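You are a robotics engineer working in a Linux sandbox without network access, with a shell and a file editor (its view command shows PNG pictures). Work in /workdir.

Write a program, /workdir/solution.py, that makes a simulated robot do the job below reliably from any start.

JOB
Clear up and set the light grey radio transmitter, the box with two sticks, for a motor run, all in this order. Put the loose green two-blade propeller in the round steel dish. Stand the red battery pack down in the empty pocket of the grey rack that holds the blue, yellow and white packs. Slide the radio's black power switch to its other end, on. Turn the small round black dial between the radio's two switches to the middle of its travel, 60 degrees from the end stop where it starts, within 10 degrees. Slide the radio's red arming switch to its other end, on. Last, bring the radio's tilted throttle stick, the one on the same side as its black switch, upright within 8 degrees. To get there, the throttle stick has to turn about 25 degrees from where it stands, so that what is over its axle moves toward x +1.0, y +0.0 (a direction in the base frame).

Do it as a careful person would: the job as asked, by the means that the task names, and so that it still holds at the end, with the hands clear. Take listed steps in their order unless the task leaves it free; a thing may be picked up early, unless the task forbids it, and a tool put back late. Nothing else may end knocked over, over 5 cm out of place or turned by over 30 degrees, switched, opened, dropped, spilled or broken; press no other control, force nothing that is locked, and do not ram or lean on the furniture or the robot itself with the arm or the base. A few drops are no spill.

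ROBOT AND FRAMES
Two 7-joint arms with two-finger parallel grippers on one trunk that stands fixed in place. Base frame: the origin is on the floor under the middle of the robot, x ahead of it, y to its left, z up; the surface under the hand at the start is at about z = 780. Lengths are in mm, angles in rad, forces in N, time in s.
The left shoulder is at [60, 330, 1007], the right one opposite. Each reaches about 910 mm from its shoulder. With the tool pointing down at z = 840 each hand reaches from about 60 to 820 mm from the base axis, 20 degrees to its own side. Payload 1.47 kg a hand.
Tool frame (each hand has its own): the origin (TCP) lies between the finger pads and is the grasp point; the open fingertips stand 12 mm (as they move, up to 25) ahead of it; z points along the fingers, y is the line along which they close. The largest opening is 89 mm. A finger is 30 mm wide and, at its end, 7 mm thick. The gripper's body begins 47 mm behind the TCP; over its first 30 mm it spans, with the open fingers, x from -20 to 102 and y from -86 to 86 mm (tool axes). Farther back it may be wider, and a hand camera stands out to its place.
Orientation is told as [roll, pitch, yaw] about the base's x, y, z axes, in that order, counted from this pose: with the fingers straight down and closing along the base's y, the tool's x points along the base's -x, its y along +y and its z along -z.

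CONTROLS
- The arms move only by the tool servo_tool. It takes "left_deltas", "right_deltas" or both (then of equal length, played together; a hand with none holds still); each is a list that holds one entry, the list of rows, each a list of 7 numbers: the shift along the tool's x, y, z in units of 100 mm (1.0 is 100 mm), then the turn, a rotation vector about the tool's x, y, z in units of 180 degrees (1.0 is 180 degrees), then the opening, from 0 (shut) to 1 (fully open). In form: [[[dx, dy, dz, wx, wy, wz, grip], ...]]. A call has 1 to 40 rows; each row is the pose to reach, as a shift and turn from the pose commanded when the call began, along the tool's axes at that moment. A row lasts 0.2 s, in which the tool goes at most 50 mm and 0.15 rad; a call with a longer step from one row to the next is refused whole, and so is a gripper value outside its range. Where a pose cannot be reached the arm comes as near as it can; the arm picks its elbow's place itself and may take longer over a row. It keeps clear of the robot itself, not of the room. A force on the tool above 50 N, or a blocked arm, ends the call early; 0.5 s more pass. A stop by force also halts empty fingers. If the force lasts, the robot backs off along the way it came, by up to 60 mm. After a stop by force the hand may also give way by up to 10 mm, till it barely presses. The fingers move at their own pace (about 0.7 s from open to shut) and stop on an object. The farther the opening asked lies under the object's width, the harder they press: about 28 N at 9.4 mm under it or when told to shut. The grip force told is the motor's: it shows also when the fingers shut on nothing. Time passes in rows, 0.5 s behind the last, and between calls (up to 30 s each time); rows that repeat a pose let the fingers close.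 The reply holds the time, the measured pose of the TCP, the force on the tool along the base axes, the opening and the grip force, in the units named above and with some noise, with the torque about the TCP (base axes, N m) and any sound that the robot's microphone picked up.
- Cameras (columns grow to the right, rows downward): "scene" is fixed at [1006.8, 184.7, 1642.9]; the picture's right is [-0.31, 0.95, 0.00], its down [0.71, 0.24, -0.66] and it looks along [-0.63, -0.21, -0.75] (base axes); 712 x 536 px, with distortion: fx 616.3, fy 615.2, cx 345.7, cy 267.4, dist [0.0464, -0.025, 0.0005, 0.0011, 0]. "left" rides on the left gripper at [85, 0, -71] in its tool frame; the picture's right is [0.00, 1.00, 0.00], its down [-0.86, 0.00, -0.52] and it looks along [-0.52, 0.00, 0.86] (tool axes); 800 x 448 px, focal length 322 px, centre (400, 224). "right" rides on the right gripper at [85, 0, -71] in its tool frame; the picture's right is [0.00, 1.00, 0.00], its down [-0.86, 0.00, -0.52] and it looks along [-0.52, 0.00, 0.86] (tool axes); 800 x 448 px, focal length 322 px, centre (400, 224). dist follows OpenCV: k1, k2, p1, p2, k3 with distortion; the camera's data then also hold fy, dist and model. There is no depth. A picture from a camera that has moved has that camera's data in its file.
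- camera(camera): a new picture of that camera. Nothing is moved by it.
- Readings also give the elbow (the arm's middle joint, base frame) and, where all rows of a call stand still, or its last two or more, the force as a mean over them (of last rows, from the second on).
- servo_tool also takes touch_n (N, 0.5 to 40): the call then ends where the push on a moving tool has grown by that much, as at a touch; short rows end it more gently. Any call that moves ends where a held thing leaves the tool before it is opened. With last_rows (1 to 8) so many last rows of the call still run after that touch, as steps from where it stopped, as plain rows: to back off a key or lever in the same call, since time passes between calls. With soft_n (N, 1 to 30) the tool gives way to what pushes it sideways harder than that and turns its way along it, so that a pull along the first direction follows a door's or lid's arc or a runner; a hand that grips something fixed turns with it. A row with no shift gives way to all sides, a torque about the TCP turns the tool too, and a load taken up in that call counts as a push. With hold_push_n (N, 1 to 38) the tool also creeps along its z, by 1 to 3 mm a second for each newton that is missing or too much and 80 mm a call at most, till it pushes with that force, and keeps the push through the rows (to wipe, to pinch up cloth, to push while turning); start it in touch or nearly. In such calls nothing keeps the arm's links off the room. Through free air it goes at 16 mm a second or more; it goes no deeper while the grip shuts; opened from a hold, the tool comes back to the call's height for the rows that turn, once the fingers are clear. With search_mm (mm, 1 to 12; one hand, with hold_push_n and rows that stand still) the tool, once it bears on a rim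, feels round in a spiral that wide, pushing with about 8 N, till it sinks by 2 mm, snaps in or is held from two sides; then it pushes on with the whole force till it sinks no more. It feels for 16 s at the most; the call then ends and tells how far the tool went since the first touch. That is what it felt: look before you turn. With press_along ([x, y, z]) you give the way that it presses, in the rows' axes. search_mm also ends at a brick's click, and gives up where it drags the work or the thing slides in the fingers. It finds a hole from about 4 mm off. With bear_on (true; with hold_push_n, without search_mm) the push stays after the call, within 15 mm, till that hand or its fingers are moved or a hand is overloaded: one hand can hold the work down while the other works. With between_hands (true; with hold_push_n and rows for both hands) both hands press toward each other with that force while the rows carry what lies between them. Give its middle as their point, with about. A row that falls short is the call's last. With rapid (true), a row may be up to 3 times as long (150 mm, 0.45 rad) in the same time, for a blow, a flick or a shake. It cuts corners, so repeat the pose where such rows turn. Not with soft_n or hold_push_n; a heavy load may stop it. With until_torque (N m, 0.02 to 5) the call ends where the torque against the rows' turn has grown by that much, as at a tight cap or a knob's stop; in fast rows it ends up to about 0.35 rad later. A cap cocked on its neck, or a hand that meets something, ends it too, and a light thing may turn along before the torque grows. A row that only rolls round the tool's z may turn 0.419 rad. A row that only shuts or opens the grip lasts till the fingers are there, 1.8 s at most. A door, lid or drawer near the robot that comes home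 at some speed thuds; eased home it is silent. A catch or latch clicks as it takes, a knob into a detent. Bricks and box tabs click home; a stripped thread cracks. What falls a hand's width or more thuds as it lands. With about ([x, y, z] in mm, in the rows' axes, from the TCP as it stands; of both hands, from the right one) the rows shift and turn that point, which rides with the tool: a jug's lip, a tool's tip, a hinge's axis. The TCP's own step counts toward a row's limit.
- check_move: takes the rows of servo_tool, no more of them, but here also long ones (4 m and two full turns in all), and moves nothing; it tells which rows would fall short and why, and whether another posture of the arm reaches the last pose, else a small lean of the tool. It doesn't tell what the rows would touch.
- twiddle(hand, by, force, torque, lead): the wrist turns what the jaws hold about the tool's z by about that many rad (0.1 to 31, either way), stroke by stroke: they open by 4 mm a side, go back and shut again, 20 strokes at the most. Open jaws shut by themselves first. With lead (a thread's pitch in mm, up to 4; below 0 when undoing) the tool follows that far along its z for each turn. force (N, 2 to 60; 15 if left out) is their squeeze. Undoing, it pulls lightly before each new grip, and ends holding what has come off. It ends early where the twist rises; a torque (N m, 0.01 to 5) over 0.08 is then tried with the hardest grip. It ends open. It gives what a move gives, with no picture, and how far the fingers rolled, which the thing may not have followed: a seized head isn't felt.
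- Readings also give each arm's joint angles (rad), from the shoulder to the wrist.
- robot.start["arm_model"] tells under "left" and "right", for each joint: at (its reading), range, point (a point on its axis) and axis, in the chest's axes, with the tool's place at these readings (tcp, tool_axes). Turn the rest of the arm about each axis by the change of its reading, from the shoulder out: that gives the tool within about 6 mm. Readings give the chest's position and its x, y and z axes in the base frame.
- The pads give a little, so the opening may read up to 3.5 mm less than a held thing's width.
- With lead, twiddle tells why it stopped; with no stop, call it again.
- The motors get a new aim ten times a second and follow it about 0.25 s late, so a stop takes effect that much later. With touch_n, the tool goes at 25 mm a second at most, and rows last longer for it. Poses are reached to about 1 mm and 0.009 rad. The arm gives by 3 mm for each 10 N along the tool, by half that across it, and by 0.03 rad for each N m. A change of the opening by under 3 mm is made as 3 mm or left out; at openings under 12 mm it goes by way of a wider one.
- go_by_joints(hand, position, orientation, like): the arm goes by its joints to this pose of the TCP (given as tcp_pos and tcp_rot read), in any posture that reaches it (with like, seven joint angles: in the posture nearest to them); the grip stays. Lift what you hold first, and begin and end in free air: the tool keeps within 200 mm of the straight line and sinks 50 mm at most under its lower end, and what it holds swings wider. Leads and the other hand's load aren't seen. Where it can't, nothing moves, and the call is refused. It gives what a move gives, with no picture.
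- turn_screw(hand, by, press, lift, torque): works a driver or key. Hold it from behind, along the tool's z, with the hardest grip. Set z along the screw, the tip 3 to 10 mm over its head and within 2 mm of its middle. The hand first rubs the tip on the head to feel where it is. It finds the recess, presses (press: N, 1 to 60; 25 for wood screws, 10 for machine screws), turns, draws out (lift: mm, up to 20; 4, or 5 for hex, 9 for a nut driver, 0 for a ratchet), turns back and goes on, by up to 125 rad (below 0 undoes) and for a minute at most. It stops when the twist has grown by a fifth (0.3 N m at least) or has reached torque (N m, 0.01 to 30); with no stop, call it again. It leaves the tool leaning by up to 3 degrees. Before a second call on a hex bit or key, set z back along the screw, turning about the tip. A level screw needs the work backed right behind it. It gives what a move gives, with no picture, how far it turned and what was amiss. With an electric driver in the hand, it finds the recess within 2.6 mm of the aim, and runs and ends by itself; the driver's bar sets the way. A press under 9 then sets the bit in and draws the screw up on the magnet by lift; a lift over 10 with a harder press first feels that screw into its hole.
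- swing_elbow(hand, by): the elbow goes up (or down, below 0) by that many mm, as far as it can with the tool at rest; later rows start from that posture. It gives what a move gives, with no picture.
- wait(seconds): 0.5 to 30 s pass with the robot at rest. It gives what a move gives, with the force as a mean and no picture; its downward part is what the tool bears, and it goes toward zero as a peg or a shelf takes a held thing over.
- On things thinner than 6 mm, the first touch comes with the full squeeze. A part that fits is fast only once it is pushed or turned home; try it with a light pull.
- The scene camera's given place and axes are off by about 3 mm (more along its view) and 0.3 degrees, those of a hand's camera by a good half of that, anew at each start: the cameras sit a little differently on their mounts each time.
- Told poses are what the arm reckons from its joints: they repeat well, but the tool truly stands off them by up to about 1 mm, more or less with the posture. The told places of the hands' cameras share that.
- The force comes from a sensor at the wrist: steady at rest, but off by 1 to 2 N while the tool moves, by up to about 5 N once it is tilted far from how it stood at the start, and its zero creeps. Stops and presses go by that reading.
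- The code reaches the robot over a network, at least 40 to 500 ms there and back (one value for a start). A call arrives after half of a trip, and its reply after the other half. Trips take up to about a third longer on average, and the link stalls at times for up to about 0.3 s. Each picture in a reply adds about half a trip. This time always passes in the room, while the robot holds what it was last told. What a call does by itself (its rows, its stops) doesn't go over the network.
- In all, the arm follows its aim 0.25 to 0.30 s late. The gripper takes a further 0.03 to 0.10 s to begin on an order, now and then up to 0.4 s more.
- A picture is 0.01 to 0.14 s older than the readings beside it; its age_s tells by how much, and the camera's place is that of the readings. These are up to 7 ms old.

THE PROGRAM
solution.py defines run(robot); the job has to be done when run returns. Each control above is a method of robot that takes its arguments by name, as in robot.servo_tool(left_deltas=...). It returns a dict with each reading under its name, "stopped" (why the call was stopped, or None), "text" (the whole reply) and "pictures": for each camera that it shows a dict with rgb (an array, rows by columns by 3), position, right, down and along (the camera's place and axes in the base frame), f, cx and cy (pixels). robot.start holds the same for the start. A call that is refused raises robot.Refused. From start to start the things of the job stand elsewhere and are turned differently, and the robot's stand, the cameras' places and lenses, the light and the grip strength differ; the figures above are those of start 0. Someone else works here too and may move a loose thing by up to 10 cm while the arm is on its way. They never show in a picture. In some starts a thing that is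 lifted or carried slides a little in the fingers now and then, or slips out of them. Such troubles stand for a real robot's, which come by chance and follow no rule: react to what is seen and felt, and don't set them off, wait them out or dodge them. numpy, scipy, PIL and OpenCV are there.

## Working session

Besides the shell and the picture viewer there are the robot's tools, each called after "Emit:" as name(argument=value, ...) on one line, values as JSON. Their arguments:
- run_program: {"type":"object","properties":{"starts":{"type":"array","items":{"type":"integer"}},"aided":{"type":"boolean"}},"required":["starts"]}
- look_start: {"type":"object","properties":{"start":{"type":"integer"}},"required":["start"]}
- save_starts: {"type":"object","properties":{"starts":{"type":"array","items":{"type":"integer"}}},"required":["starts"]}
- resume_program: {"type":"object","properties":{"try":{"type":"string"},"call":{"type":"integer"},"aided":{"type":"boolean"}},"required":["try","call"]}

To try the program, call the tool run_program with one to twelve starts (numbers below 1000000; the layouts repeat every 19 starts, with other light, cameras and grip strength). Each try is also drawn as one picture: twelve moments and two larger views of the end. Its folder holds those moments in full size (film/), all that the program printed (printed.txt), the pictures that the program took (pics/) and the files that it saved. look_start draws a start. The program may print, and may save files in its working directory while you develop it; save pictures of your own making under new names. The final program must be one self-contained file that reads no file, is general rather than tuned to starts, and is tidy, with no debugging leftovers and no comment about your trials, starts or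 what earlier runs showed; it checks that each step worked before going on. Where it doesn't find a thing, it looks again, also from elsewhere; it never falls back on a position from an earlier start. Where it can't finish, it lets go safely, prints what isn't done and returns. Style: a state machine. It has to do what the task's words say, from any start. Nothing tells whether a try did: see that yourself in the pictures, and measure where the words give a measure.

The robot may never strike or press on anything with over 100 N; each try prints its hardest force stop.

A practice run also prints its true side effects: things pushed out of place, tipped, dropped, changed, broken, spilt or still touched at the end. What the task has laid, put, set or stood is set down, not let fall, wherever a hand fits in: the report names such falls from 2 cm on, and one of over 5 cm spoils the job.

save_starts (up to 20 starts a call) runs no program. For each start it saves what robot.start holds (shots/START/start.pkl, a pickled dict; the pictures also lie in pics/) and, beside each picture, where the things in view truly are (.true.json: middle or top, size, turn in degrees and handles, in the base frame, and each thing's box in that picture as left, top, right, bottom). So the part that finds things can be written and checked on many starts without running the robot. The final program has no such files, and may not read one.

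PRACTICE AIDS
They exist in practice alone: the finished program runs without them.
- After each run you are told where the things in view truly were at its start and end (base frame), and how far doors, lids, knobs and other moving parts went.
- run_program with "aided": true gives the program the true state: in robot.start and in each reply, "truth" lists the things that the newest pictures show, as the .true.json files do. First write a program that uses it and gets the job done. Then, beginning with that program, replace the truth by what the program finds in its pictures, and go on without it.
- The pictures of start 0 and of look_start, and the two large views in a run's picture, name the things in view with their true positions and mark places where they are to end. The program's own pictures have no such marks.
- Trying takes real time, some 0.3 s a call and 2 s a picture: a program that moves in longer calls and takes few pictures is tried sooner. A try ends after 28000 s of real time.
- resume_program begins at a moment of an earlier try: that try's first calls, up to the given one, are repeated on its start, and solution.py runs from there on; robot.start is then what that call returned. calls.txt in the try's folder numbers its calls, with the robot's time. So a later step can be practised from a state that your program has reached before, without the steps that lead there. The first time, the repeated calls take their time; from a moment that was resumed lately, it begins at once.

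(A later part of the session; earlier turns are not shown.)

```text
truly, at the start (base frame, mm): two-blade test propeller middle [395.0, -326.0, 786.0], turned -58.0 degrees; dish top [578.0, -529.0, 794.0], turned -92.0 degrees; flight pack middle [280.0, 121.0, 816.0], turned 155.0 degrees; first rack pocket top [584.0, 156.0, 786.0], turned 86.0 degrees; radio power switch middle [640.0, 20.0, 828.0], slid to 0.0 (shut 0.0, open 12.0); model dial middle [630.0, -40.0, 830.0], turned to -60.0 degrees (shut -60.0, open 60.0); arming switch middle [640.0, -88.0, 828.0], slid to 0.0 (shut 0.0, open 12.0); throttle stick middle [571.0, 12.0, 846.0], turned to -25.0 degrees (shut -25.0, open 25.0); yaw gimbal middle [584.0, 12.0, 818.0], turned to 0.0 degrees (shut -25.0, open 25.0); roll stick middle [584.0, -92.0, 849.0], turned to 0.0 degrees (shut -25.0, open 25.0); flight pack middle [588.0, 216.0, 822.0], turned 86.0 degrees; radio transmitter middle [633.0, -40.0, 804.0], turned -90.0 degrees; pitch gimbal middle [584.0, -92.0, 818.0], turned to -0.0 degrees (shut -25.0, open 25.0); flight pack middle [592.0, 276.0, 822.0], turned 86.0 degrees; battery rack middle [590.0, 246.0, 794.0], turned 86.0 degrees; alcohol spray bottle trigger middle [310.0, -519.0, 960.0], turned to -0.0 degrees (shut 0.0, open 20.0)
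truly, at the end (base frame, mm): two-blade test propeller middle [578.0, -530.0, 800.0], turned -89.0 degrees; dish top [578.0, -529.0, 794.0], turned -92.0 degrees; flight pack middle [585.0, 155.0, 822.0], turned -94.0 degrees; first rack pocket top [584.0, 156.0, 786.0], turned 86.0 degrees; radio power switch middle [640.0, 8.0, 828.0], slid to 12.0 (shut 0.0, open 12.0); model dial middle [630.0, -40.0, 830.0], turned to 0.1 degrees (shut -60.0, open 60.0); arming switch middle [640.0, -100.0, 828.0], slid to 12.0 (shut 0.0, open 12.0); throttle stick middle [585.0, 12.0, 849.0], turned to 1.7 degrees (shut -25.0, open 25.0); alcohol spray bottle trigger middle [310.0, -519.0, 960.0], turned to -0.0 degrees (shut 0.0, open 20.0); alcohol spray bottle middle [310.0, -550.0, 892.0], turned -90.0 degrees; sponge middle [435.0, -540.0, 796.0]; flight pack middle [596.0, 336.0, 822.0], turned 86.0 degrees; flight pack middle [592.0, 276.0, 822.0], turned 86.0 degrees; flight pack middle [588.0, 216.0, 822.0], turned 86.0 degrees; battery rack middle [590.0, 246.0, 794.0], turned 86.0 degrees; cell checker middle [600.0, -300.0, 794.0], turned -90.0 degrees
truly, parts that move: radio power switch slides from 0 (shut) to 12 (open) mm: 0 at the start, 0 to 12 on the way, 12 at the end; model dial turns from -60 (shut) to 60 (open) degrees: -60 at the start, -60 to 0.2 on the way, 0.1 at the end; arming switch slides from 0 (shut) to 12 (open) mm: 0 at the start, 0 to 12 on the way, 12 at the end; throttle stick turns from -25 (shut) to 25 (open) degrees: -25 at the start, -25 to 1.7 on the way, 1.7 at the end; yaw gimbal turns from -25 (shut) to 25 (open) degrees: 0 at the start, -0.3 to 0 on the way, -0.3 at the end; roll stick turns from -25 (shut) to 25 (open) degrees: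 0 at the start, 0 to 0 on the way, 0 at the end; pitch gimbal turns from -25 (shut) to 25 (open) degrees: -0 at the start, -0 to -0 on the way, 0 at the end; alcohol spray bottle trigger turns from 0 (shut) to 20 (open) degrees: -0 at the start, -0 to -0 on the way, -0 at the end
All steps are done.

start 51: the program ran to its end; ended at 175 s after 110 calls; force stops 0; side effects: none; picture: runs/020_start51/film.png
truly, at the start (base frame, mm): two-blade test propeller middle [314.0, -353.0, 786.0], turned -65.0 degrees; dish top [585.0, -500.0, 794.0], turned -90.0 degrees; flight pack middle [371.0, 333.0, 816.0], turned 68.0 degrees; first rack pocket top [603.0, 206.0, 786.0], turned 86.0 degrees; radio power switch middle [640.0, 20.0, 828.0], slid to 0.0 (shut 0.0, open 12.0); model dial middle [630.0, -40.0, 830.0], turned to -60.0 degrees (shut -60.0, open 60.0); arming switch middle [640.0, -88.0, 828.0], slid to 0.0 (shut 0.0, open 12.0); throttle stick middle [571.0, 12.0, 846.0], turned to -25.0 degrees (shut -25.0, open 25.0); roll stick middle [584.0, -92.0, 849.0], turned to 0.0 degrees (shut -25.0, open 25.0); pitch gimbal middle [584.0, -92.0, 818.0], turned to -0.0 degrees (shut -25.0, open 25.0); alcohol spray bottle trigger middle [310.0, -519.0, 960.0], turned to -0.0 degrees (shut 0.0, open 20.0); yaw gimbal middle [584.0, 12.0, 818.0], turned to 0.0 degrees (shut -25.0, open 25.0); radio transmitter middle [633.0, -40.0, 804.0], turned -90.0 degrees; flight pack middle [607.0, 266.0, 822.0], turned 86.0 degrees
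truly, at the end (base frame, mm): two-blade test propeller middle [586.0, -502.0, 800.0], turned -67.0 degrees; dish top [585.0, -500.0, 794.0], turned -90.0 degrees; flight pack middle [603.0, 206.0, 822.0], turned 86.0 degrees; first rack pocket top [603.0, 206.0, 786.0], turned 86.0 degrees; radio power switch middle [640.0, 8.0, 828.0], slid to 12.0 (shut 0.0, open 12.0); model dial middle [630.0, -40.0, 830.0], turned to -0.1 degrees (shut -60.0, open 60.0); arming switch middle [640.0, -100.0, 828.0], slid to 12.0 (shut 0.0, open 12.0); throttle stick middle [584.0, 12.0, 849.0], turned to 0.5 degrees (shut -25.0, open 25.0); alcohol spray bottle trigger middle [310.0, -519.0, 960.0], turned to -0.0 degrees (shut 0.0, open 20.0); alcohol spray bottle middle [310.0, -550.0, 892.0], turned -90.0 degrees; sponge middle [435.0, -540.0, 796.0]; flight pack middle [611.0, 326.0, 822.0], turned 86.0 degrees; flight pack middle [607.0, 266.0, 822.0], turned 86.0 degrees; flight pack middle [615.0, 386.0, 822.0], turned 86.0 degrees; cell checker middle [600.0, -300.0, 794.0], turned -90.0 degrees; battery rack middle [609.0, 296.0, 794.0], turned 86.0 degrees
truly, parts that move: radio power switch slides from 0 (shut) to 12 (open) mm: 0 at the start, 0 to 12 on the way, 12 at the end; model dial turns from -60 (shut) to 60 (open) degrees: -60 at the start, -60 to -0.1 on the way, -0.1 at the end; arming switch slides from 0 (shut) to 12 (open) mm: 0 at the start, 0 to 12 on the way, 12 at the end; throttle stick turns from -25 (shut) to 25 (open) degrees: -25 at the start, -25 to 0.5 on the way, 0.5 at the end; roll stick turns from -25 (shut) to 25 (open) degrees: 0 at the start, 0 to 0 on the way, -0 at the end; pitch gimbal turns from -25 (shut) to 25 (open) degrees: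 -0 at the start, -0 to -0 on the way, 0 at the end; alcohol spray bottle trigger turns from 0 (shut) to 20 (open) degrees: -0 at the start, -0 to -0 on the way, -0 at the end; yaw gimbal turns from -25 (shut) to 25 (open) degrees: 0 at the start, -0.2 to 0 on the way, -0.2 at the end
All steps are done.

start 53: the program ran to its end; ended at 220 s after 111 calls; force stops 0; side effects: none; picture: runs/020_start53/film.png
truly, at the start (base frame, mm): two-blade test propeller middle [347.0, -430.0, 786.0], turned 135.0 degrees; dish top [585.0, -500.0, 794.0], turned -90.0 degrees; flight pack middle [399.0, 40.0, 816.0], turned 53.0 degrees; first rack pocket top [527.0, 358.0, 786.0], turned -27.0 degrees; radio power switch middle [640.0, 20.0, 828.0], slid to 0.0 (shut 0.0, open 12.0); model dial middle [630.0, -40.0, 830.0], turned to -60.0 degrees (shut -60.0, open 60.0); arming switch middle [640.0, -88.0, 828.0], slid to 0.0 (shut 0.0, open 12.0); throttle stick middle [571.0, 12.0, 846.0], turned to -25.0 degrees (shut -25.0, open 25.0); alcohol spray bottle trigger middle [310.0, -519.0, 960.0], turned to -0.0 degrees (shut 0.0, open 20.0); roll stick middle [584.0, -92.0, 849.0], turned to 0.0 degrees (shut -25.0, open 25.0); pitch gimbal middle [584.0, -92.0, 818.0], turned to -0.0 degrees (shut -25.0, open 25.0); yaw gimbal middle [584.0, 12.0, 818.0], turned to 0.0 degrees (shut -25.0, open 25.0); flight pack middle [580.0, 331.0, 822.0], turned -27.0 degrees
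truly, at the end (base frame, mm): two-blade test propeller middle [586.0, -501.0, 800.0], turned 134.0 degrees; dish top [585.0, -500.0, 794.0], turned -90.0 degrees; flight pack middle [528.0, 358.0, 822.0], turned 153.0 degrees; first rack pocket top [527.0, 358.0, 786.0], turned -27.0 degrees; radio power switch middle [640.0, 8.0, 828.0], slid to 12.0 (shut 0.0, open 12.0); model dial middle [630.0, -40.0, 830.0], turned to 0.0 degrees (shut -60.0, open 60.0); arming switch middle [640.0, -99.0, 828.0], slid to 12.0 (shut 0.0, open 12.0); throttle stick middle [584.0, 12.0, 849.0], turned to -0.5 degrees (shut -25.0, open 25.0); alcohol spray bottle trigger middle [310.0, -519.0, 960.0], turned to -0.0 degrees (shut 0.0, open 20.0); alcohol spray bottle middle [310.0, -550.0, 892.0], turned -90.0 degrees; flight pack middle [580.0, 331.0, 822.0], turned -27.0 degrees; sponge middle [435.0, -540.0, 796.0]; cell checker middle [600.0, -300.0, 794.0], turned -90.0 degrees; flight pack middle [634.0, 303.0, 822.0], turned -27.0 degrees; battery rack middle [607.0, 317.0, 794.0], turned -27.0 degrees; roll stick middle [584.0, -92.0, 849.0], turned to -0.0 degrees (shut -25.0, open 25.0)
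truly, parts that move: radio power switch slides from 0 (shut) to 12 (open) mm: 0 at the start, 0 to 12 on the way, 12 at the end; model dial turns from -60 (shut) to 60 (open) degrees: -60 at the start, -60 to 0.1 on the way, 0 at the end; arming switch slides from 0 (shut) to 12 (open) mm: 0 at the start, 0 to 12 on the way, 12 at the end; throttle stick turns from -25 (shut) to 25 (open) degrees: -25 at the start, -25 to -0.5 on the way, -0.5 at the end; alcohol spray bottle trigger turns from 0 (shut) to 20 (open) degrees: -0 at the start, -0 to -0 on the way, -0 at the end; roll stick turns from -25 (shut) to 25 (open) degrees: 0 at the start, -0.1 to 0 on the way, -0 at the end; pitch gimbal turns from -25 (shut) to 25 (open) degrees: -0 at the start, -0 to -0 on the way, 0 at the end; yaw gimbal turns from -25 (shut) to 25 (open) degrees: 0 at the start, -0.1 to 0.1 on the way, 0.1 at the end
All steps are done.

start 55: the program ran to its end; ended at 230 s after 127 calls; force stops 0; side effects: none; picture: runs/020_start55/film.png
truly, at the start (base frame, mm): two-blade test propeller middle [367.0, -367.0, 786.0], turned -44.0 degrees; dish top [535.0, -500.0, 794.0], turned -90.0 degrees; flight pack middle [393.0, 464.0, 816.0], turned 167.0 degrees; first rack pocket top [432.0, 288.0, 786.0], turned -15.0 degrees; radio power switch middle [590.0, 20.0, 828.0], slid to 0.0 (shut 0.0, open 12.0); model dial middle [580.0, -40.0, 830.0], turned to -60.0 degrees (shut -60.0, open 60.0); arming switch middle [590.0, -88.0, 828.0], slid to 0.0 (shut 0.0, open 12.0); throttle stick middle [521.0, 12.0, 846.0], turned to -25.0 degrees (shut -25.0, open 25.0); roll stick middle [534.0, -92.0, 849.0], turned to 0.0 degrees (shut -25.0, open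 25.0); pitch gimbal middle [534.0, -92.0, 818.0], turned to -0.0 degrees (shut -25.0, open 25.0); cell checker middle [550.0, -300.0, 794.0], turned -90.0 degrees; radio transmitter middle [583.0, -40.0, 804.0], turned -90.0 degrees; yaw gimbal middle [534.0, 12.0, 818.0], turned to 0.0 degrees (shut -25.0, open 25.0); wire offcut middle [618.0, -224.0, 781.0], turned 35.0 degrees; alcohol spray bottle trigger middle [260.0, -519.0, 960.0], turned to -0.0 degrees (shut 0.0, open 20.0); radio battery middle [626.0, -85.0, 803.0], turned -90.0 degrees
truly, at the end (base frame, mm): two-blade test propeller middle [535.0, -501.0, 800.0], turned -46.0 degrees; dish top [535.0, -500.0, 794.0], turned -90.0 degrees; flight pack middle [433.0, 287.0, 822.0], turned 165.0 degrees; first rack pocket top [432.0, 288.0, 786.0], turned -15.0 degrees; radio power switch middle [590.0, 8.0, 828.0], slid to 12.0 (shut 0.0, open 12.0); model dial middle [580.0, -40.0, 830.0], turned to 0.3 degrees (shut -60.0, open 60.0); arming switch middle [590.0, -100.0, 828.0], slid to 12.0 (shut 0.0, open 12.0); throttle stick middle [534.0, 12.0, 849.0], turned to 0.5 degrees (shut -25.0, open 25.0); alcohol spray bottle trigger middle [260.0, -519.0, 960.0], turned to -0.0 degrees (shut 0.0, open 20.0); flight pack middle [490.0, 273.0, 822.0], turned -15.0 degrees; alcohol spray bottle middle [260.0, -550.0, 892.0], turned -90.0 degrees; flight pack middle [548.0, 257.0, 822.0], turned -15.0 degrees; battery rack middle [519.0, 265.0, 794.0], turned -15.0 degrees; sponge middle [385.0, -540.0, 796.0]; cell checker middle [550.0, -300.0, 794.0], turned -90.0 degrees; flight pack middle [606.0, 242.0, 822.0], turned -15.0 degrees
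truly, parts that move: radio power switch slides from 0 (shut) to 12 (open) mm: 0 at the start, 0 to 12 on the way, 12 at the end; model dial turns from -60 (shut) to 60 (open) degrees: -60 at the start, -60 to 0.4 on the way, 0.3 at the end; arming switch slides from 0 (shut) to 12 (open) mm: 0 at the start, 0 to 12 on the way, 12 at the end; throttle stick turns from -25 (shut) to 25 (open) degrees: -25 at the start, -25 to 0.5 on the way, 0.5 at the end; roll stick turns from -25 (shut) to 25 (open) degrees: 0 at the start, 0 to 0 on the way, 0 at the end; pitch gimbal turns from -25 (shut) to 25 (open) degrees: -0 at the start, -0 to -0 on the way, 0 at the end; yaw gimbal turns from -25 (shut) to 25 (open) degrees: 0 at the start, -0.1 to 0 on the way, -0.1 at the end; alcohol spray bottle trigger turns from 0 (shut) to 20 (open) degrees: -0 at the start, -0 to -0 on the way, -0 at the end
SEAT_PACK: stopped in row 5 (left hand): the held thing left the tool; the commanded pose is now the measured one
All steps are done.

start 57: the program ran to its end; ended at 183 s after 109 calls; force stops 0; side effects: none; picture: runs/020_start57/film.png
truly, at the start (base frame, mm): two-blade test propeller middle [280.0, -336.0, 786.0], turned -67.0 degrees; dish top [535.0, -450.0, 794.0], turned -90.0 degrees; flight pack middle [445.0, 331.0, 816.0], turned 179.0 degrees; first rack pocket top [522.0, 340.0, 786.0], turned 29.0 degrees; radio power switch middle [590.0, 70.0, 828.0], slid to 0.0 (shut 0.0, open 12.0); model dial middle [580.0, 10.0, 830.0], turned to -60.0 degrees (shut -60.0, open 60.0); arming switch middle [590.0, -38.0, 828.0], slid to 0.0 (shut 0.0, open 12.0); throttle stick middle [521.0, 62.0, 846.0], turned to -25.0 degrees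 (shut -25.0, open 25.0); roll stick middle [534.0, -42.0, 849.0], turned to 0.0 degrees (shut -25.0, open 25.0); yaw gimbal middle [534.0, 62.0, 818.0], turned to 0.0 degrees (shut -25.0, open 25.0); pitch gimbal middle [534.0, -42.0, 818.0], turned to -0.0 degrees (shut -25.0, open 25.0); alcohol spray bottle trigger middle [260.0, -469.0, 960.0], turned to -0.0 degrees (shut 0.0, open 20.0); radio transmitter middle [583.0, 10.0, 804.0], turned -90.0 degrees; cell checker middle [550.0, -250.0, 794.0], turned -90.0 degrees; flight pack middle [575.0, 369.0, 822.0], turned 29.0 degrees; radio battery middle [626.0, -35.0, 803.0], turned -90.0 degrees
truly, at the end (base frame, mm): two-blade test propeller middle [536.0, -450.0, 800.0], turned -67.0 degrees; dish top [535.0, -450.0, 794.0], turned -90.0 degrees; flight pack middle [524.0, 340.0, 822.0], turned -151.0 degrees; first rack pocket top [522.0, 340.0, 786.0], turned 29.0 degrees; radio power switch middle [591.0, 58.0, 828.0], slid to 12.0 (shut 0.0, open 12.0); model dial middle [581.0, 10.0, 830.0], turned to 0.0 degrees (shut -60.0, open 60.0); arming switch middle [590.0, -50.0, 828.0], slid to 12.0 (shut 0.0, open 12.0); throttle stick middle [535.0, 62.0, 849.0], turned to 0.6 degrees (shut -25.0, open 25.0); alcohol spray bottle trigger middle [260.0, -469.0, 960.0], turned to -0.0 degrees (shut 0.0, open 20.0); alcohol spray bottle middle [260.0, -500.0, 892.0], turned -90.0 degrees; sponge middle [385.0, -490.0, 796.0]; flight pack middle [575.0, 369.0, 822.0], turned 29.0 degrees; cell checker middle [550.0, -250.0, 794.0], turned -90.0 degrees; steel parts dish middle [535.0, -450.0, 801.0], turned -90.0 degrees; flight pack middle [627.0, 399.0, 822.0], turned 29.0 degrees; battery rack middle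 [601.0, 384.0, 794.0], turned 29.0 degrees
truly, parts that move: radio power switch slides from 0 (shut) to 12 (open) mm: 0 at the start, 0 to 12 on the way, 12 at the end; model dial turns from -60 (shut) to 60 (open) degrees: -60 at the start, -60 to 0 on the way, 0 at the end; arming switch slides from 0 (shut) to 12 (open) mm: 0 at the start, 0 to 12 on the way, 12 at the end; throttle stick turns from -25 (shut) to 25 (open) degrees: -25 at the start, -25 to 0.6 on the way, 0.6 at the end; roll stick turns from -25 (shut) to 25 (open) degrees: 0 at the start, 0 to 0 on the way, 0 at the end; yaw gimbal turns from -25 (shut) to 25 (open) degrees: 0 at the start, -0.5 to 0 on the way, -0.5 at the end; pitch gimbal turns from -25 (shut) to 25 (open) degrees: -0 at the start, -0 to 0.2 on the way, 0.1 at the end; alcohol spray bottle trigger turns from 0 (shut) to 20 (open) degrees: -0 at the start, -0 to -0 on the way, -0 at the end
All steps are done.

start 77: the program ran to its end; ended at 189 s after 111 calls; force stops 0; side effects: none; picture: runs/020_start77/film.png
truly, at the start (base frame, mm): two-blade test propeller middle [371.0, -449.0, 786.0], turned 35.0 degrees; dish top [535.0, -550.0, 794.0], turned -90.0 degrees; flight pack middle [356.0, 162.0, 816.0], turned 10.0 degrees; first rack pocket top [642.0, 174.0, 786.0], turned 158.0 degrees; radio power switch middle [590.0, -30.0, 828.0], slid to 0.0 (shut 0.0, open 12.0); model dial middle [580.0, -90.0, 830.0], turned to -60.0 degrees (shut -60.0, open 60.0); arming switch middle [590.0, -138.0, 828.0], slid to 0.0 (shut 0.0, open 12.0); throttle stick middle [521.0, -38.0, 846.0], turned to -25.0 degrees (shut -25.0, open 25.0); roll stick middle [534.0, -142.0, 849.0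], turned to 0.0 degrees (shut -25.0, open 25.0); pitch gimbal middle [534.0, -142.0, 818.0], turned to -0.0 degrees (shut -25.0, open 25.0); flight pack middle [476.0, 242.0, 822.0], turned 158.0 degrees; yaw gimbal middle [534.0, -38.0, 818.0], turned to 0.0 degrees (shut -25.0, open 25.0); flight pack middle [531.0, 219.0, 822.0], turned 158.0 degrees; radio transmitter middle [583.0, -90.0, 804.0], turned -90.0 degrees; flight pack middle [587.0, 197.0, 822.0], turned 158.0 degrees; alcohol spray bottle trigger middle [260.0, -569.0, 960.0], turned to -0.0 degrees (shut 0.0, open 20.0)
truly, at the end (base frame, mm): two-blade test propeller middle [534.0, -551.0, 800.0], turned 33.0 degrees; dish top [535.0, -550.0, 794.0], turned -90.0 degrees; flight pack middle [643.0, 172.0, 822.0], turned 157.0 degrees; first rack pocket top [642.0, 174.0, 786.0], turned 158.0 degrees; radio power switch middle [590.0, -43.0, 828.0], slid to 12.0 (shut 0.0, open 12.0); model dial middle [580.0, -91.0, 830.0], turned to 0.3 degrees (shut -60.0, open 60.0); arming switch middle [590.0, -151.0, 828.0], slid to 12.0 (shut 0.0, open 12.0); throttle stick middle [534.0, -39.0, 849.0], turned to 0.9 degrees (shut -25.0, open 25.0); alcohol spray bottle trigger middle [260.0, -569.0, 960.0], turned to -0.0 degrees (shut 0.0, open 20.0); flight pack middle [476.0, 242.0, 822.0], turned 158.0 degrees; flight pack middle [531.0, 219.0, 822.0], turned 158.0 degrees; alcohol spray bottle middle [260.0, -600.0, 892.0], turned -90.0 degrees; roll stick middle [534.0, -143.0, 849.0], turned to 0.0 degrees (shut -25.0, open 25.0); cell checker middle [550.0, -350.0, 794.0], turned -90.0 degrees; pitch gimbal middle [534.0, -142.0, 818.0], turned to -0.0 degrees (shut -25.0, open 25.0); flight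 pack middle [587.0, 197.0, 822.0], turned 158.0 degrees
truly, parts that move: radio power switch slides from 0 (shut) to 12 (open) mm: 0 at the start, 0 to 12 on the way, 12 at the end; model dial turns from -60 (shut) to 60 (open) degrees: -60 at the start, -60 to 0.4 on the way, 0.3 at the end; arming switch slides from 0 (shut) to 12 (open) mm: 0 at the start, 0 to 12 on the way, 12 at the end; throttle stick turns from -25 (shut) to 25 (open) degrees: -25 at the start, -25 to 0.9 on the way, 0.9 at the end; roll stick turns from -25 (shut) to 25 (open) degrees: 0 at the start, 0 to 0.1 on the way, 0 at the end; pitch gimbal turns from -25 (shut) to 25 (open) degrees: -0 at the start, -0.1 to -0 on the way, -0 at the end; yaw gimbal turns from -25 (shut) to 25 (open) degrees: 0 at the start, 0 to 0.4 on the way, 0.4 at the end; alcohol spray bottle trigger turns from 0 (shut) to 20 (open) degrees: -0 at the start, -0 to -0 on the way, -0 at the end
All steps are done.

start 97: the program ran to its end; ended at 186 s after 110 calls; force stops 0; side effects: none; picture: runs/020_start97/film.png
truly, at the start (base frame, mm): two-blade test propeller middle [311.0, -177.0, 786.0], turned -3.0 degrees; dish top [585.0, -550.0, 794.0], turned -90.0 degrees; flight pack middle [388.0, 56.0, 816.0], turned -176.0 degrees; first rack pocket top [539.0, 365.0, 786.0], turned -14.0 degrees; radio power switch middle [640.0, -30.0, 828.0], slid to 0.0 (shut 0.0, open 12.0); model dial middle [630.0, -90.0, 830.0], turned to -60.0 degrees (shut -60.0, open 60.0); arming switch middle [640.0, -138.0, 828.0], slid to 0.0 (shut 0.0, open 12.0); throttle stick middle [571.0, -38.0, 846.0], turned to -25.0 degrees (shut -25.0, open 25.0); roll stick middle [584.0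, -142.0, 849.0], turned to 0.0 degrees (shut -25.0, open 25.0); pitch gimbal middle [584.0, -142.0, 818.0], turned to -0.0 degrees (shut -25.0, open 25.0); yaw gimbal middle [584.0, -38.0, 818.0], turned to 0.0 degrees (shut -25.0, open 25.0); radio transmitter middle [633.0, -90.0, 804.0], turned -90.0 degrees; alcohol spray bottle trigger middle [310.0, -569.0, 960.0], turned to -0.0 degrees (shut 0.0, open 20.0); flight pack middle [597.0, 350.0, 822.0], turned -14.0 degrees; cell checker middle [600.0, -350.0, 794.0], turned -90.0 degrees; radio battery middle [676.0, -135.0, 803.0], turned -90.0 degrees
truly, at the end (base frame, mm): two-blade test propeller middle [586.0, -550.0, 800.0], turned -63.0 degrees; dish top [585.0, -550.0, 794.0], turned -90.0 degrees; flight pack middle [538.0, 366.0, 822.0], turned -14.0 degrees; first rack pocket top [539.0, 365.0, 786.0], turned -14.0 degrees; radio power switch middle [640.0, -42.0, 828.0], slid to 12.0 (shut 0.0, open 12.0); model dial middle [630.0, -90.0, 830.0], turned to 0.4 degrees (shut -60.0, open 60.0); arming switch middle [640.0, -150.0, 828.0], slid to 12.0 (shut 0.0, open 12.0); throttle stick middle [584.0, -38.0, 849.0], turned to 0.3 degrees (shut -25.0, open 25.0); alcohol spray bottle trigger middle [310.0, -569.0, 960.0], turned to -0.0 degrees (shut 0.0, open 20.0); alcohol spray bottle middle [310.0, -600.0, 892.0], turned -90.0 degrees; flight pack middle [597.0, 350.0, 822.0], turned -14.0 degrees; roll stick middle [584.0, -142.0, 849.0], turned to 0.0 degrees (shut -25.0, open 25.0); cell checker middle [600.0, -350.0, 794.0], turned -90.0 degrees; sponge middle [435.0, -590.0, 796.0]; pitch gimbal middle [584.0, -142.0, 818.0], turned to -0.0 degrees (shut -25.0, open 25.0); battery rack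 middle [626.0, 343.0, 794.0], turned -14.0 degrees
truly, parts that move: radio power switch slides from 0 (shut) to 12 (open) mm: 0 at the start, 0 to 12 on the way, 12 at the end; model dial turns from -60 (shut) to 60 (open) degrees: -60 at the start, -60 to 0.7 on the way, 0.4 at the end; arming switch slides from 0 (shut) to 12 (open) mm: 0 at the start, 0 to 12 on the way, 12 at the end; throttle stick turns from -25 (shut) to 25 (open) degrees: -25 at the start, -25 to 0.3 on the way, 0.3 at the end; roll stick turns from -25 (shut) to 25 (open) degrees: 0 at the start, 0 to 0.1 on the way, 0 at the end; pitch gimbal turns from -25 (shut) to 25 (open) degrees: -0 at the start, -0 to -0 on the way, -0 at the end; yaw gimbal turns from -25 (shut) to 25 (open) degrees: 0 at the start, -0.5 to 0.1 on the way, -0.5 at the end; alcohol spray bottle trigger turns from 0 (shut) to 20 (open) degrees: -0 at the start, -0 to -0 on the way, -0 at the end
All steps are done.

start 117: the program ran to its end; ended at 194 s after 110 calls; force stops 0; side effects: none; picture: runs/020_start117/film.png
truly, at the start (base frame, mm): two-blade test propeller middle [477.0, -219.0, 786.0], turned 49.0 degrees; dish top [635.0, -450.0, 794.0], turned -90.0 degrees; flight pack middle [529.0, 269.0, 816.0], turned 81.0 degrees; first rack pocket top [514.0, 509.0, 786.0], turned -40.0 degrees; radio power switch middle [690.0, 70.0, 828.0], slid to 0.0 (shut 0.0, open 12.0); model dial middle [680.0, 10.0, 830.0], turned to -60.0 degrees (shut -60.0, open 60.0); arming switch middle [690.0, -38.0, 828.0], slid to 0.0 (shut 0.0, open 12.0); throttle stick middle [621.0, 62.0, 846.0], turned to -25.0 degrees (shut -25.0, open 25.0); roll stick middle [634.0, -42.0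, 849.0], turned to 0.0 degrees (shut -25.0, open 25.0); alcohol spray bottle trigger middle [360.0, -469.0, 960.0], turned to -0.0 degrees (shut 0.0, open 20.0)
truly, at the end (base frame, mm): two-blade test propeller middle [634.0, -450.0, 800.0], turned 17.0 degrees; dish top [635.0, -450.0, 794.0], turned -90.0 degrees; flight pack middle [516.0, 508.0, 822.0], turned 140.0 degrees; first rack pocket top [514.0, 509.0, 786.0], turned -40.0 degrees; radio power switch middle [690.0, 56.0, 828.0], slid to 12.0 (shut 0.0, open 12.0); model dial middle [680.0, 8.0, 830.0], turned to -0.4 degrees (shut -60.0, open 60.0); arming switch middle [689.0, -52.0, 828.0], slid to 12.0 (shut 0.0, open 12.0); throttle stick middle [636.0, 61.0, 849.0], turned to 2.7 degrees (shut -25.0, open 25.0); alcohol spray bottle trigger middle [360.0, -469.0, 960.0], turned to -0.0 degrees (shut 0.0, open 20.0); alcohol spray bottle middle [360.0, -500.0, 892.0], turned -90.0 degrees; sponge middle [485.0, -490.0, 796.0]; flight pack middle [560.0, 470.0, 822.0], turned -40.0 degrees; flight pack middle [606.0, 432.0, 822.0], turned -40.0 degrees; battery rack middle [583.0, 451.0, 794.0], turned -40.0 degrees; flight pack middle [652.0, 393.0, 822.0], turned -40.0 degrees; steel parts dish middle [635.0, -450.0, 801.0], turned -90.0 degrees
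truly, parts that move: radio power switch slides from 0 (shut) to 12 (open) mm: 0 at the start, 0 to 12 on the way, 12 at the end; model dial turns from -60 (shut) to 60 (open) degrees: -60 at the start, -60 to -0.4 on the way, -0.4 at the end; arming switch slides from 0 (shut) to 12 (open) mm: 0 at the start, 0 to 12 on the way, 12 at the end; throttle stick turns from -25 (shut) to 25 (open) degrees: -25 at the start, -25 to 2.7 on the way, 2.7 at the end; roll stick turns from -25 (shut) to 25 (open) degrees: 0 at the start, 0 to 0 on the way, 0 at the end; alcohol spray bottle trigger turns from 0 (shut) to 20 (open) degrees: -0 at the start, -0 to -0 on the way, -0 at the end; yellow-ringed motor bell turns from 0 (shut) to 360 (open) degrees: 0 at the start, 0 to 0 on the way, 0 at the end; pitch gimbal turns from -25 (shut) to 25 (open) degrees: -0 at the start, -0 to -0 on the way, -0 at the end
All steps are done.

start 137: the program ran to its end; ended at 188 s after 110 calls; force stops 0; side effects: none; picture: runs/020_start137/film.png
truly, at the start (base frame, mm): two-blade test propeller middle [479.0, -461.0, 786.0], turned 35.0 degrees; dish top [632.0, -471.0, 794.0], turned -178.0 degrees; flight pack middle [495.0, 22.0, 816.0], turned -109.0 degrees; first rack pocket top [657.0, 175.0, 786.0], turned 117.0 degrees; radio power switch middle [690.0, -30.0, 828.0], slid to 0.0 (shut 0.0, open 12.0); model dial middle [680.0, -90.0, 830.0], turned to -60.0 degrees (shut -60.0, open 60.0); arming switch middle [690.0, -138.0, 828.0], slid to 0.0 (shut 0.0, open 12.0); throttle stick middle [621.0, -38.0, 846.0], turned to -25.0 degrees (shut -25.0, open 25.0); alcohol spray bottle trigger middle [360.0, -569.0, 960.0], turned to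 -0.0 degrees (shut 0.0, open 20.0); roll stick middle [634.0, -142.0, 849.0], turned to 0.0 degrees (shut -25.0, open 25.0); pitch gimbal middle [634.0, -142.0, 818.0], turned to -0.0 degrees (shut -25.0, open 25.0); yaw gimbal middle [634.0, -38.0, 818.0], turned to 0.0 degrees (shut -25.0, open 25.0); cell checker middle [650.0, -350.0, 794.0], turned -90.0 degrees; radio transmitter middle [683.0, -90.0, 804.0], turned -90.0 degrees; flight pack middle [630.0, 228.0, 822.0], turned 117.0 degrees; alcohol spray bottle middle [360.0, -600.0, 892.0], turned -90.0 degrees
truly, at the end (base frame, mm): two-blade test propeller middle [632.0, -470.0, 800.0], turned 34.0 degrees; dish top [632.0, -471.0, 794.0], turned -178.0 degrees; flight pack middle [658.0, 175.0, 822.0], turned -63.0 degrees; first rack pocket top [657.0, 175.0, 786.0], turned 117.0 degrees; radio power switch middle [690.0, -42.0, 828.0], slid to 12.0 (shut 0.0, open 12.0); model dial middle [680.0, -90.0, 830.0], turned to 0.2 degrees (shut -60.0, open 60.0); arming switch middle [690.0, -150.0, 828.0], slid to 12.0 (shut 0.0, open 12.0); throttle stick middle [634.0, -38.0, 849.0], turned to 0.2 degrees (shut -25.0, open 25.0); alcohol spray bottle trigger middle [360.0, -569.0, 960.0], turned to -0.0 degrees (shut 0.0, open 20.0); alcohol spray bottle middle [360.0, -600.0, 892.0], turned -90.0 degrees; flight pack middle [575.0, 335.0, 822.0], turned 117.0 degrees; flight pack middle [602.0, 282.0, 822.0], turned 117.0 degrees; flight pack middle [630.0, 228.0, 822.0], turned 117.0 degrees; battery rack middle [616.0, 255.0, 794.0], turned 117.0 degrees; sponge middle [485.0, -590.0, 796.0]; roll stick middle [634.0, -142.0, 849.0], turned to -0.0 degrees (shut -25.0, open 25.0)
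truly, parts that move: radio power switch slides from 0 (shut) to 12 (open) mm: 0 at the start, 0 to 12 on the way, 12 at the end; model dial turns from -60 (shut) to 60 (open) degrees: -60 at the start, -60 to 0.2 on the way, 0.2 at the end; arming switch slides from 0 (shut) to 12 (open) mm: 0 at the start, 0 to 12 on the way, 12 at the end; throttle stick turns from -25 (shut) to 25 (open) degrees: -25 at the start, -25 to 0.2 on the way, 0.2 at the end; alcohol spray bottle trigger turns from 0 (shut) to 20 (open) degrees: -0 at the start, -0 to -0 on the way, -0 at the end; roll stick turns from -25 (shut) to 25 (open) degrees: 0 at the start, 0 to 0 on the way, -0 at the end; pitch gimbal turns from -25 (shut) to 25 (open) degrees: -0 at the start, -0 to 0.1 on the way, 0 at the end; yaw gimbal turns from -25 (shut) to 25 (open) degrees: 0 at the start, 0 to 0.2 on the way, 0.2 at the end
All steps are done.
```

View /workdir/runs/020_start48/film.png

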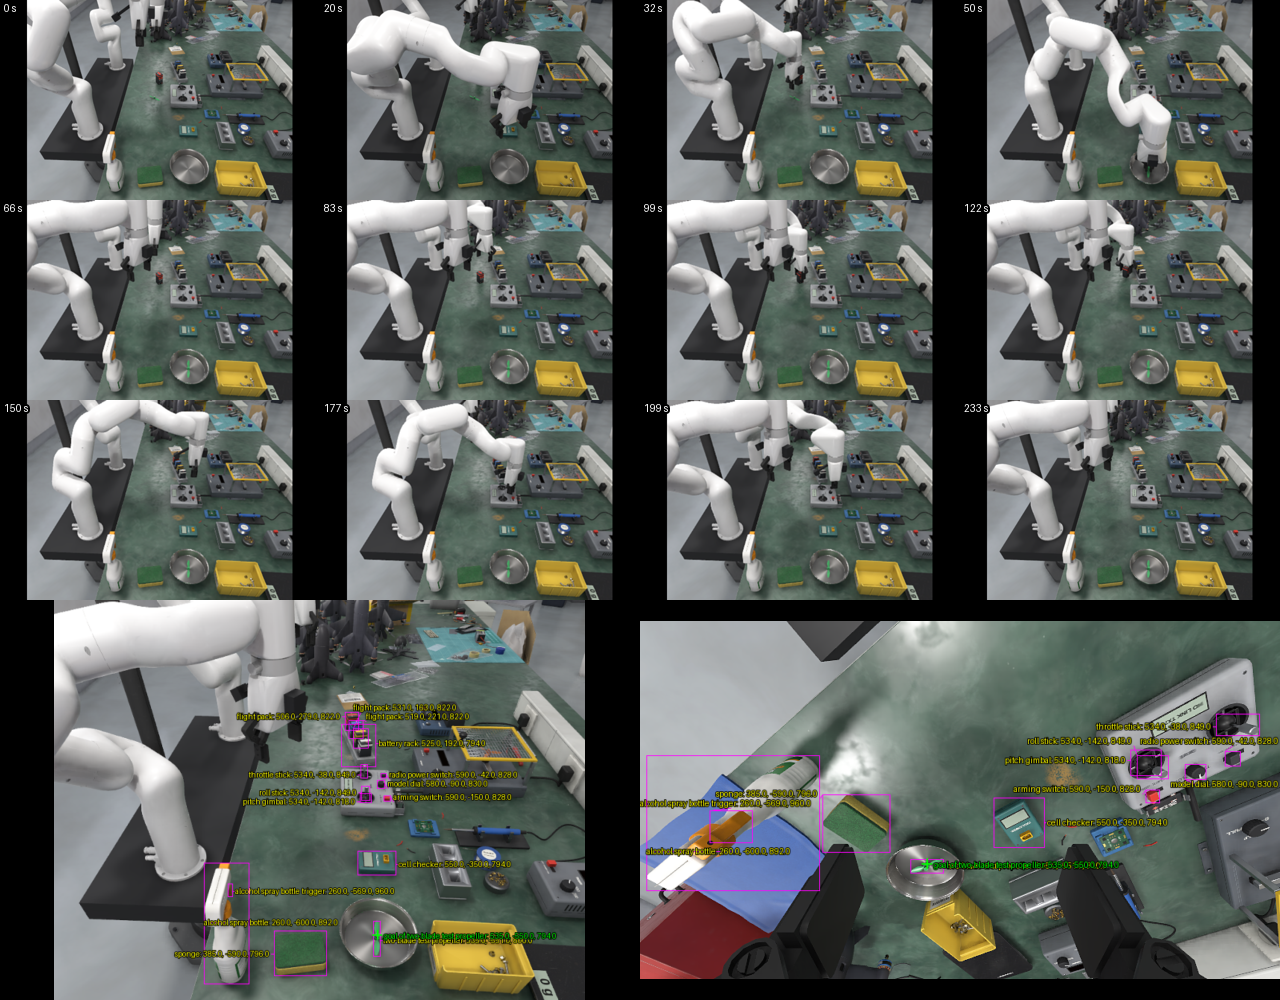

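View /workdir/runs/020_start55/film.png

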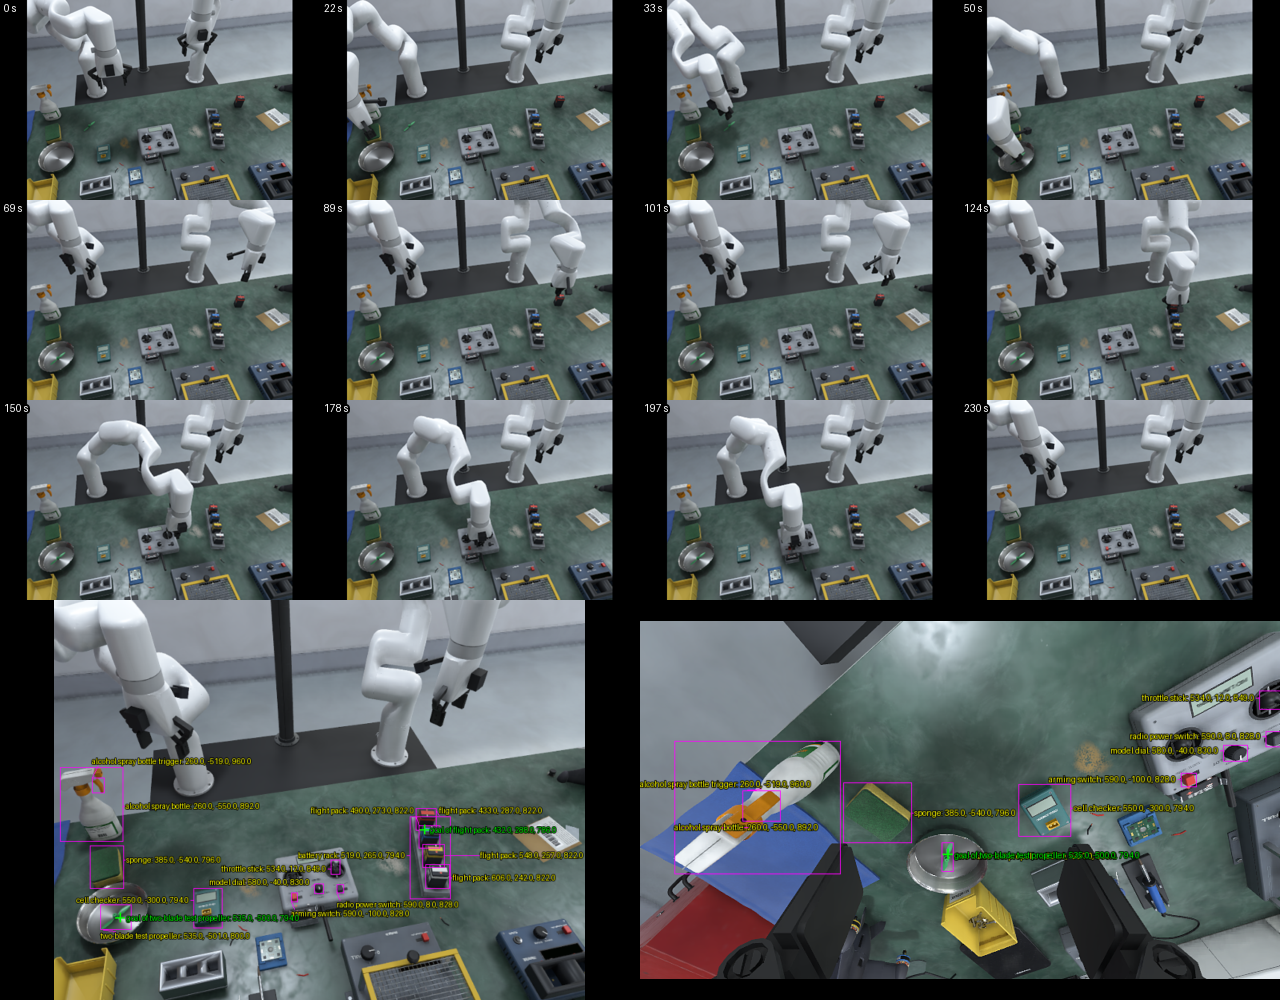

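```bash
cd /workdir && for s in 48 55; do echo == $s; ls runs/020_start$s runs/020_start$s/pics | head -60 | tr '\n' ' '; echo; cut -c1-170 runs/020_start$s/calls.txt | sed -n 25,85p; done
```

```text
== 48
runs/020_start48: calls.txt film film.png pics printed.txt solution.py  runs/020_start48/pics: 000_left.json 000_left.png 000_right.json 000_right.png 000_scene.json 000_scene.png 003_left.json 003_left.png 007_right.json 007_right.png 008_scene.json 008_scene.png 011_right.json 011_right.png 012_scene.json 012_scene.png 016_right.json 016_right.png 019_right.json 019_right.png 024_right.json 024_right.png 029_right.json 029_right.png 039_right.json 039_right.png 040_right.json 040_right.png 045_left.json 045_left.png 049_left.json 049_left.png 052_left.json 052_left.png 057_left.json 057_left.png 065_left.json 065_left.png 068_left.json 068_left.png 072_left.json 072_left.png 076_left.json 076_left.png 084_left.json 084_left.png 087_left.json 087_left.png 091_left.json 091_left.png 095_left.json 
25 47.6 s servo_tool
26 50.0 s servo_tool
27 51.5 s servo_tool
28 53.7 s servo_tool
29 55.2 s servo_tool
30 55.3 s check_move
31 57.1 s servo_tool
32 57.2 s camera
33 57.5 s camera
34 60.4 s servo_tool
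35 60.5 s check_move
36 63.2 s servo_tool
37 63.3 s camera
38 64.2 s check_move
39 66.5 s servo_tool
40 66.6 s camera
41 68.6 s check_move
42 70.4 s servo_tool
43 70.5 s camera
44 71.9 s servo_tool
45 76.9 s servo_tool
46 77.0 s camera
47 78.6 s servo_tool
48 78.7 s check_move
49 80.7 s servo_tool
50 82.8 s servo_tool
51 82.9 s check_move
52 84.9 s servo_tool
53 85.0 s camera
54 85.4 s check_move
55 87.7 s servo_tool
56 87.8 s camera
57 89.8 s check_move
58 92.3 s servo_tool
59 92.4 s camera
60 93.6 s servo_tool
61 98.6 s servo_tool
62 98.7 s camera
63 100.8 s servo_tool
64 100.9 s check_move
65 103.6 s servo_tool
66 105.0 s servo_tool
67 105.2 s check_move
68 106.8 s servo_tool
69 106.9 s camera
70 107.3 s check_move
71 109.1 s servo_tool
72 109.2 s camera
73 113.1 s check_move
74 115.2 s servo_tool
75 115.3 s camera
76 116.5 s servo_tool
77 121.5 s servo_tool
78 121.6 s camera
79 123.5 s servo_tool
80 123.7 s check_move
81 127.5 s servo_tool
82 127.6 s camera
83 130.6 s servo_tool
84 133.3 s servo_tool
85 135.8 s servo_tool
== 55
runs/020_start55: calls.txt film film.png pics printed.txt solution.py  runs/020_start55/pics: 000_left.json 000_left.png 000_right.json 000_right.png 000_scene.json 000_scene.png 003_left.json 003_left.png 007_right.json 007_right.png 008_scene.json 008_scene.png 011_right.json 011_right.png 012_scene.json 012_scene.png 016_right.json 016_right.png 019_right.json 019_right.png 024_right.json 024_right.png 029_right.json 029_right.png 039_right.json 039_right.png 040_right.json 040_right.png 045_left.json 045_left.png 049_left.json 049_left.png 053_left.json 053_left.png 057_left.json 057_left.png 067_left.json 067_left.png 070_left.json 070_left.png 074_left.json 074_left.png 078_left.json 078_left.png 083_left.json 083_left.png 094_left.json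 094_left.png 099_right.json 099_right.png 103_right.json 
25 48.0 s servo_tool
26 50.4 s servo_tool
27 52.2 s servo_tool
28 54.4 s servo_tool
29 56.4 s servo_tool
30 56.7 s check_move
31 58.7 s servo_tool
32 59.0 s camera
33 59.5 s camera
34 62.5 s servo_tool
35 62.8 s check_move
36 65.4 s servo_tool
37 65.6 s camera
38 66.9 s check_move
39 69.5 s servo_tool
40 69.7 s camera
41 72.1 s check_move
42 76.9 s servo_tool
43 77.2 s camera
44 78.7 s servo_tool
45 83.9 s servo_tool
46 84.2 s camera
47 86.0 s servo_tool
48 86.2 s check_move
49 87.9 s servo_tool
50 89.3 s servo_tool
51 91.5 s servo_tool
52 91.8 s check_move
53 94.7 s servo_tool
54 94.9 s camera
55 95.6 s check_move
56 98.0 s servo_tool
57 98.3 s camera
58 100.6 s check_move
59 104.2 s servo_tool
60 104.5 s camera
61 105.9 s servo_tool
62 111.1 s servo_tool
63 111.4 s camera
64 113.6 s servo_tool
65 113.8 s check_move
66 117.5 s servo_tool
67 117.7 s camera
68 120.9 s servo_tool
69 123.7 s servo_tool
70 126.4 s servo_tool
71 128.5 s servo_tool
72 130.6 s servo_tool
73 132.6 s servo_tool
74 132.9 s check_move
75 134.9 s servo_tool
76 135.2 s camera
77 140.9 s servo_tool
78 141.2 s check_move
79 144.8 s servo_tool
80 145.2 s camera
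81 146.8 s check_move
82 150.0 s servo_tool
83 150.2 s camera
84 151.9 s servo_tool
85 155.7 s servo_tool
```

```bash
cd /workdir && python - <<'E'
from PIL import Image
fs=['runs/020_start48/pics/052_left.png','runs/020_start48/pics/068_left.png','runs/020_start55/pics/053_left.png','runs/020_start55/pics/057_left.png']
im=Image.new('RGB',(1600,896))
for i,f in enumerate(fs): im.paste(Image.open(f).convert('RGB'),(800*(i%2),448*(i//2)))
im.save('dev/slips020.png')
E
cmp solution.py runs/020_start48/solution.py && echo "solution.py is the tried file"
grep -nE "open\(|truth|pickle|imwrite|TODO" solution.py
ls runs | sed 's/_start.*//' | sort | uniq -c | tr '\n' ';'; echo
for d in runs/*; do echo "$(basename $d): $(tail -n1 $d/printed.txt 2>/dev/null | cut -c1-90)"; done | grep -v "All steps are done" | cut -c1-130
```

```text
solution.py is the tried file
      1 002;      1 003;      3 004;     10 005;      2 006;      8 007;      4 008;      1 009;      3 010;      6 011;      3 012;      4 013;      2 014;      4 015;      4 016;      4 017;      3 018;     12 019;     12 020;
002_start0: dict_keys(['stopped', 'text', 'taken', 'truth', 'pictures'])
003_start0: left -> [570  30 930] at [570.4  30.  930.1] [0.0, 0.002, -0.002] F [0.0, 0.6, 0.0] w 88.7
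004_start0:  left [520.  10. 940.] 0 0 err [-1.2 -0.1  0.1] F [0.0, 0.7, -0.3] w 88.7 0.1 t 109.6 []
004_start12:  right [620. -40. 940.] 360 0 err [ 0.6 -1.7 -0.4] F [-0.2, -0.3, 0.2] w 88.9 0.1 t 136.6 
004_start5:  right [520. -40. 940.] 360 0 err [ 1.1  0.  -0.6] F [0.2, 0.2, 0.1] w 88.8 0.0 t 104.1 []
005_start1: 
005_start10: 
005_start11: 
005_start2: 
005_start3: Refused: row 1 steps farther than a row can; nothing moved
005_start4: 
005_start6: 
005_start7: 
005_start8: 
005_start9: 
007_start13: Stopped at TAKE_PROPELLER: the hand touched something on its way down. Not done: put the p
007_start17: Stopped at TAKE_PACK: the red pack isn't where it was. Not done: stand the red pack in the
008_start1: Stopped at LAY_PACK_OUT: the pack didn't reach the bench. Not done: stand the red pack in 
008_start2: park: the left hand fell short of its aim
009_start0: 
012_start3: Stopped at TAKE_LYING_PACK: the red pack isn't where it was. Not done: put the propeller i
012_start8: Stopped at TAKE_PACK: the red pack isn't where it was. Not done: put the propeller in the 
013_start1: Stopped at TAKE_PACK: the red pack isn't to be seen. Not done: put the propeller in the di
013_start3: Stopped at TAKE_LYING_PACK: the red pack isn't where it was. Not done: put the propeller i
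015_start0: Stopped at TAKE_PROPELLER: the hand touched something on its way down. Not done: put the p
015_start12: Stopped at TAKE_PROPELLER: the hand touched something on its way down. Not done: put the p
015_start2: Stopped at TAKE_PROPELLER: the green propeller isn't to be seen. Not done: put the propell
015_start7: Stopped at TAKE_PROPELLER: the green propeller isn't to be seen. Not done: put the propell
016_start0: Stopped at TAKE_PROPELLER: the hand touched something on its way down. Not done: put the p
016_start12: Stopped at TAKE_PROPELLER: the green propeller isn't to be seen. Not done: put the propell
016_start2: Stopped at TAKE_PROPELLER: the green propeller isn't to be seen. Not done: put the propell
016_start7: Stopped at TAKE_PROPELLER: the hand touched something on its way down. Not done: put the p
018_start0: Stopped at SEAT_PACK: the rack isn't to be seen. Not done: stand the red pack in the rack;
018_start1: Stopped at LAY_PROPELLER: the steel dish isn't to be seen. Not done: put the propeller in 
018_start2: Stopped at LAY_PROPELLER: the steel dish isn't to be seen. Not done: put the propeller in 
```

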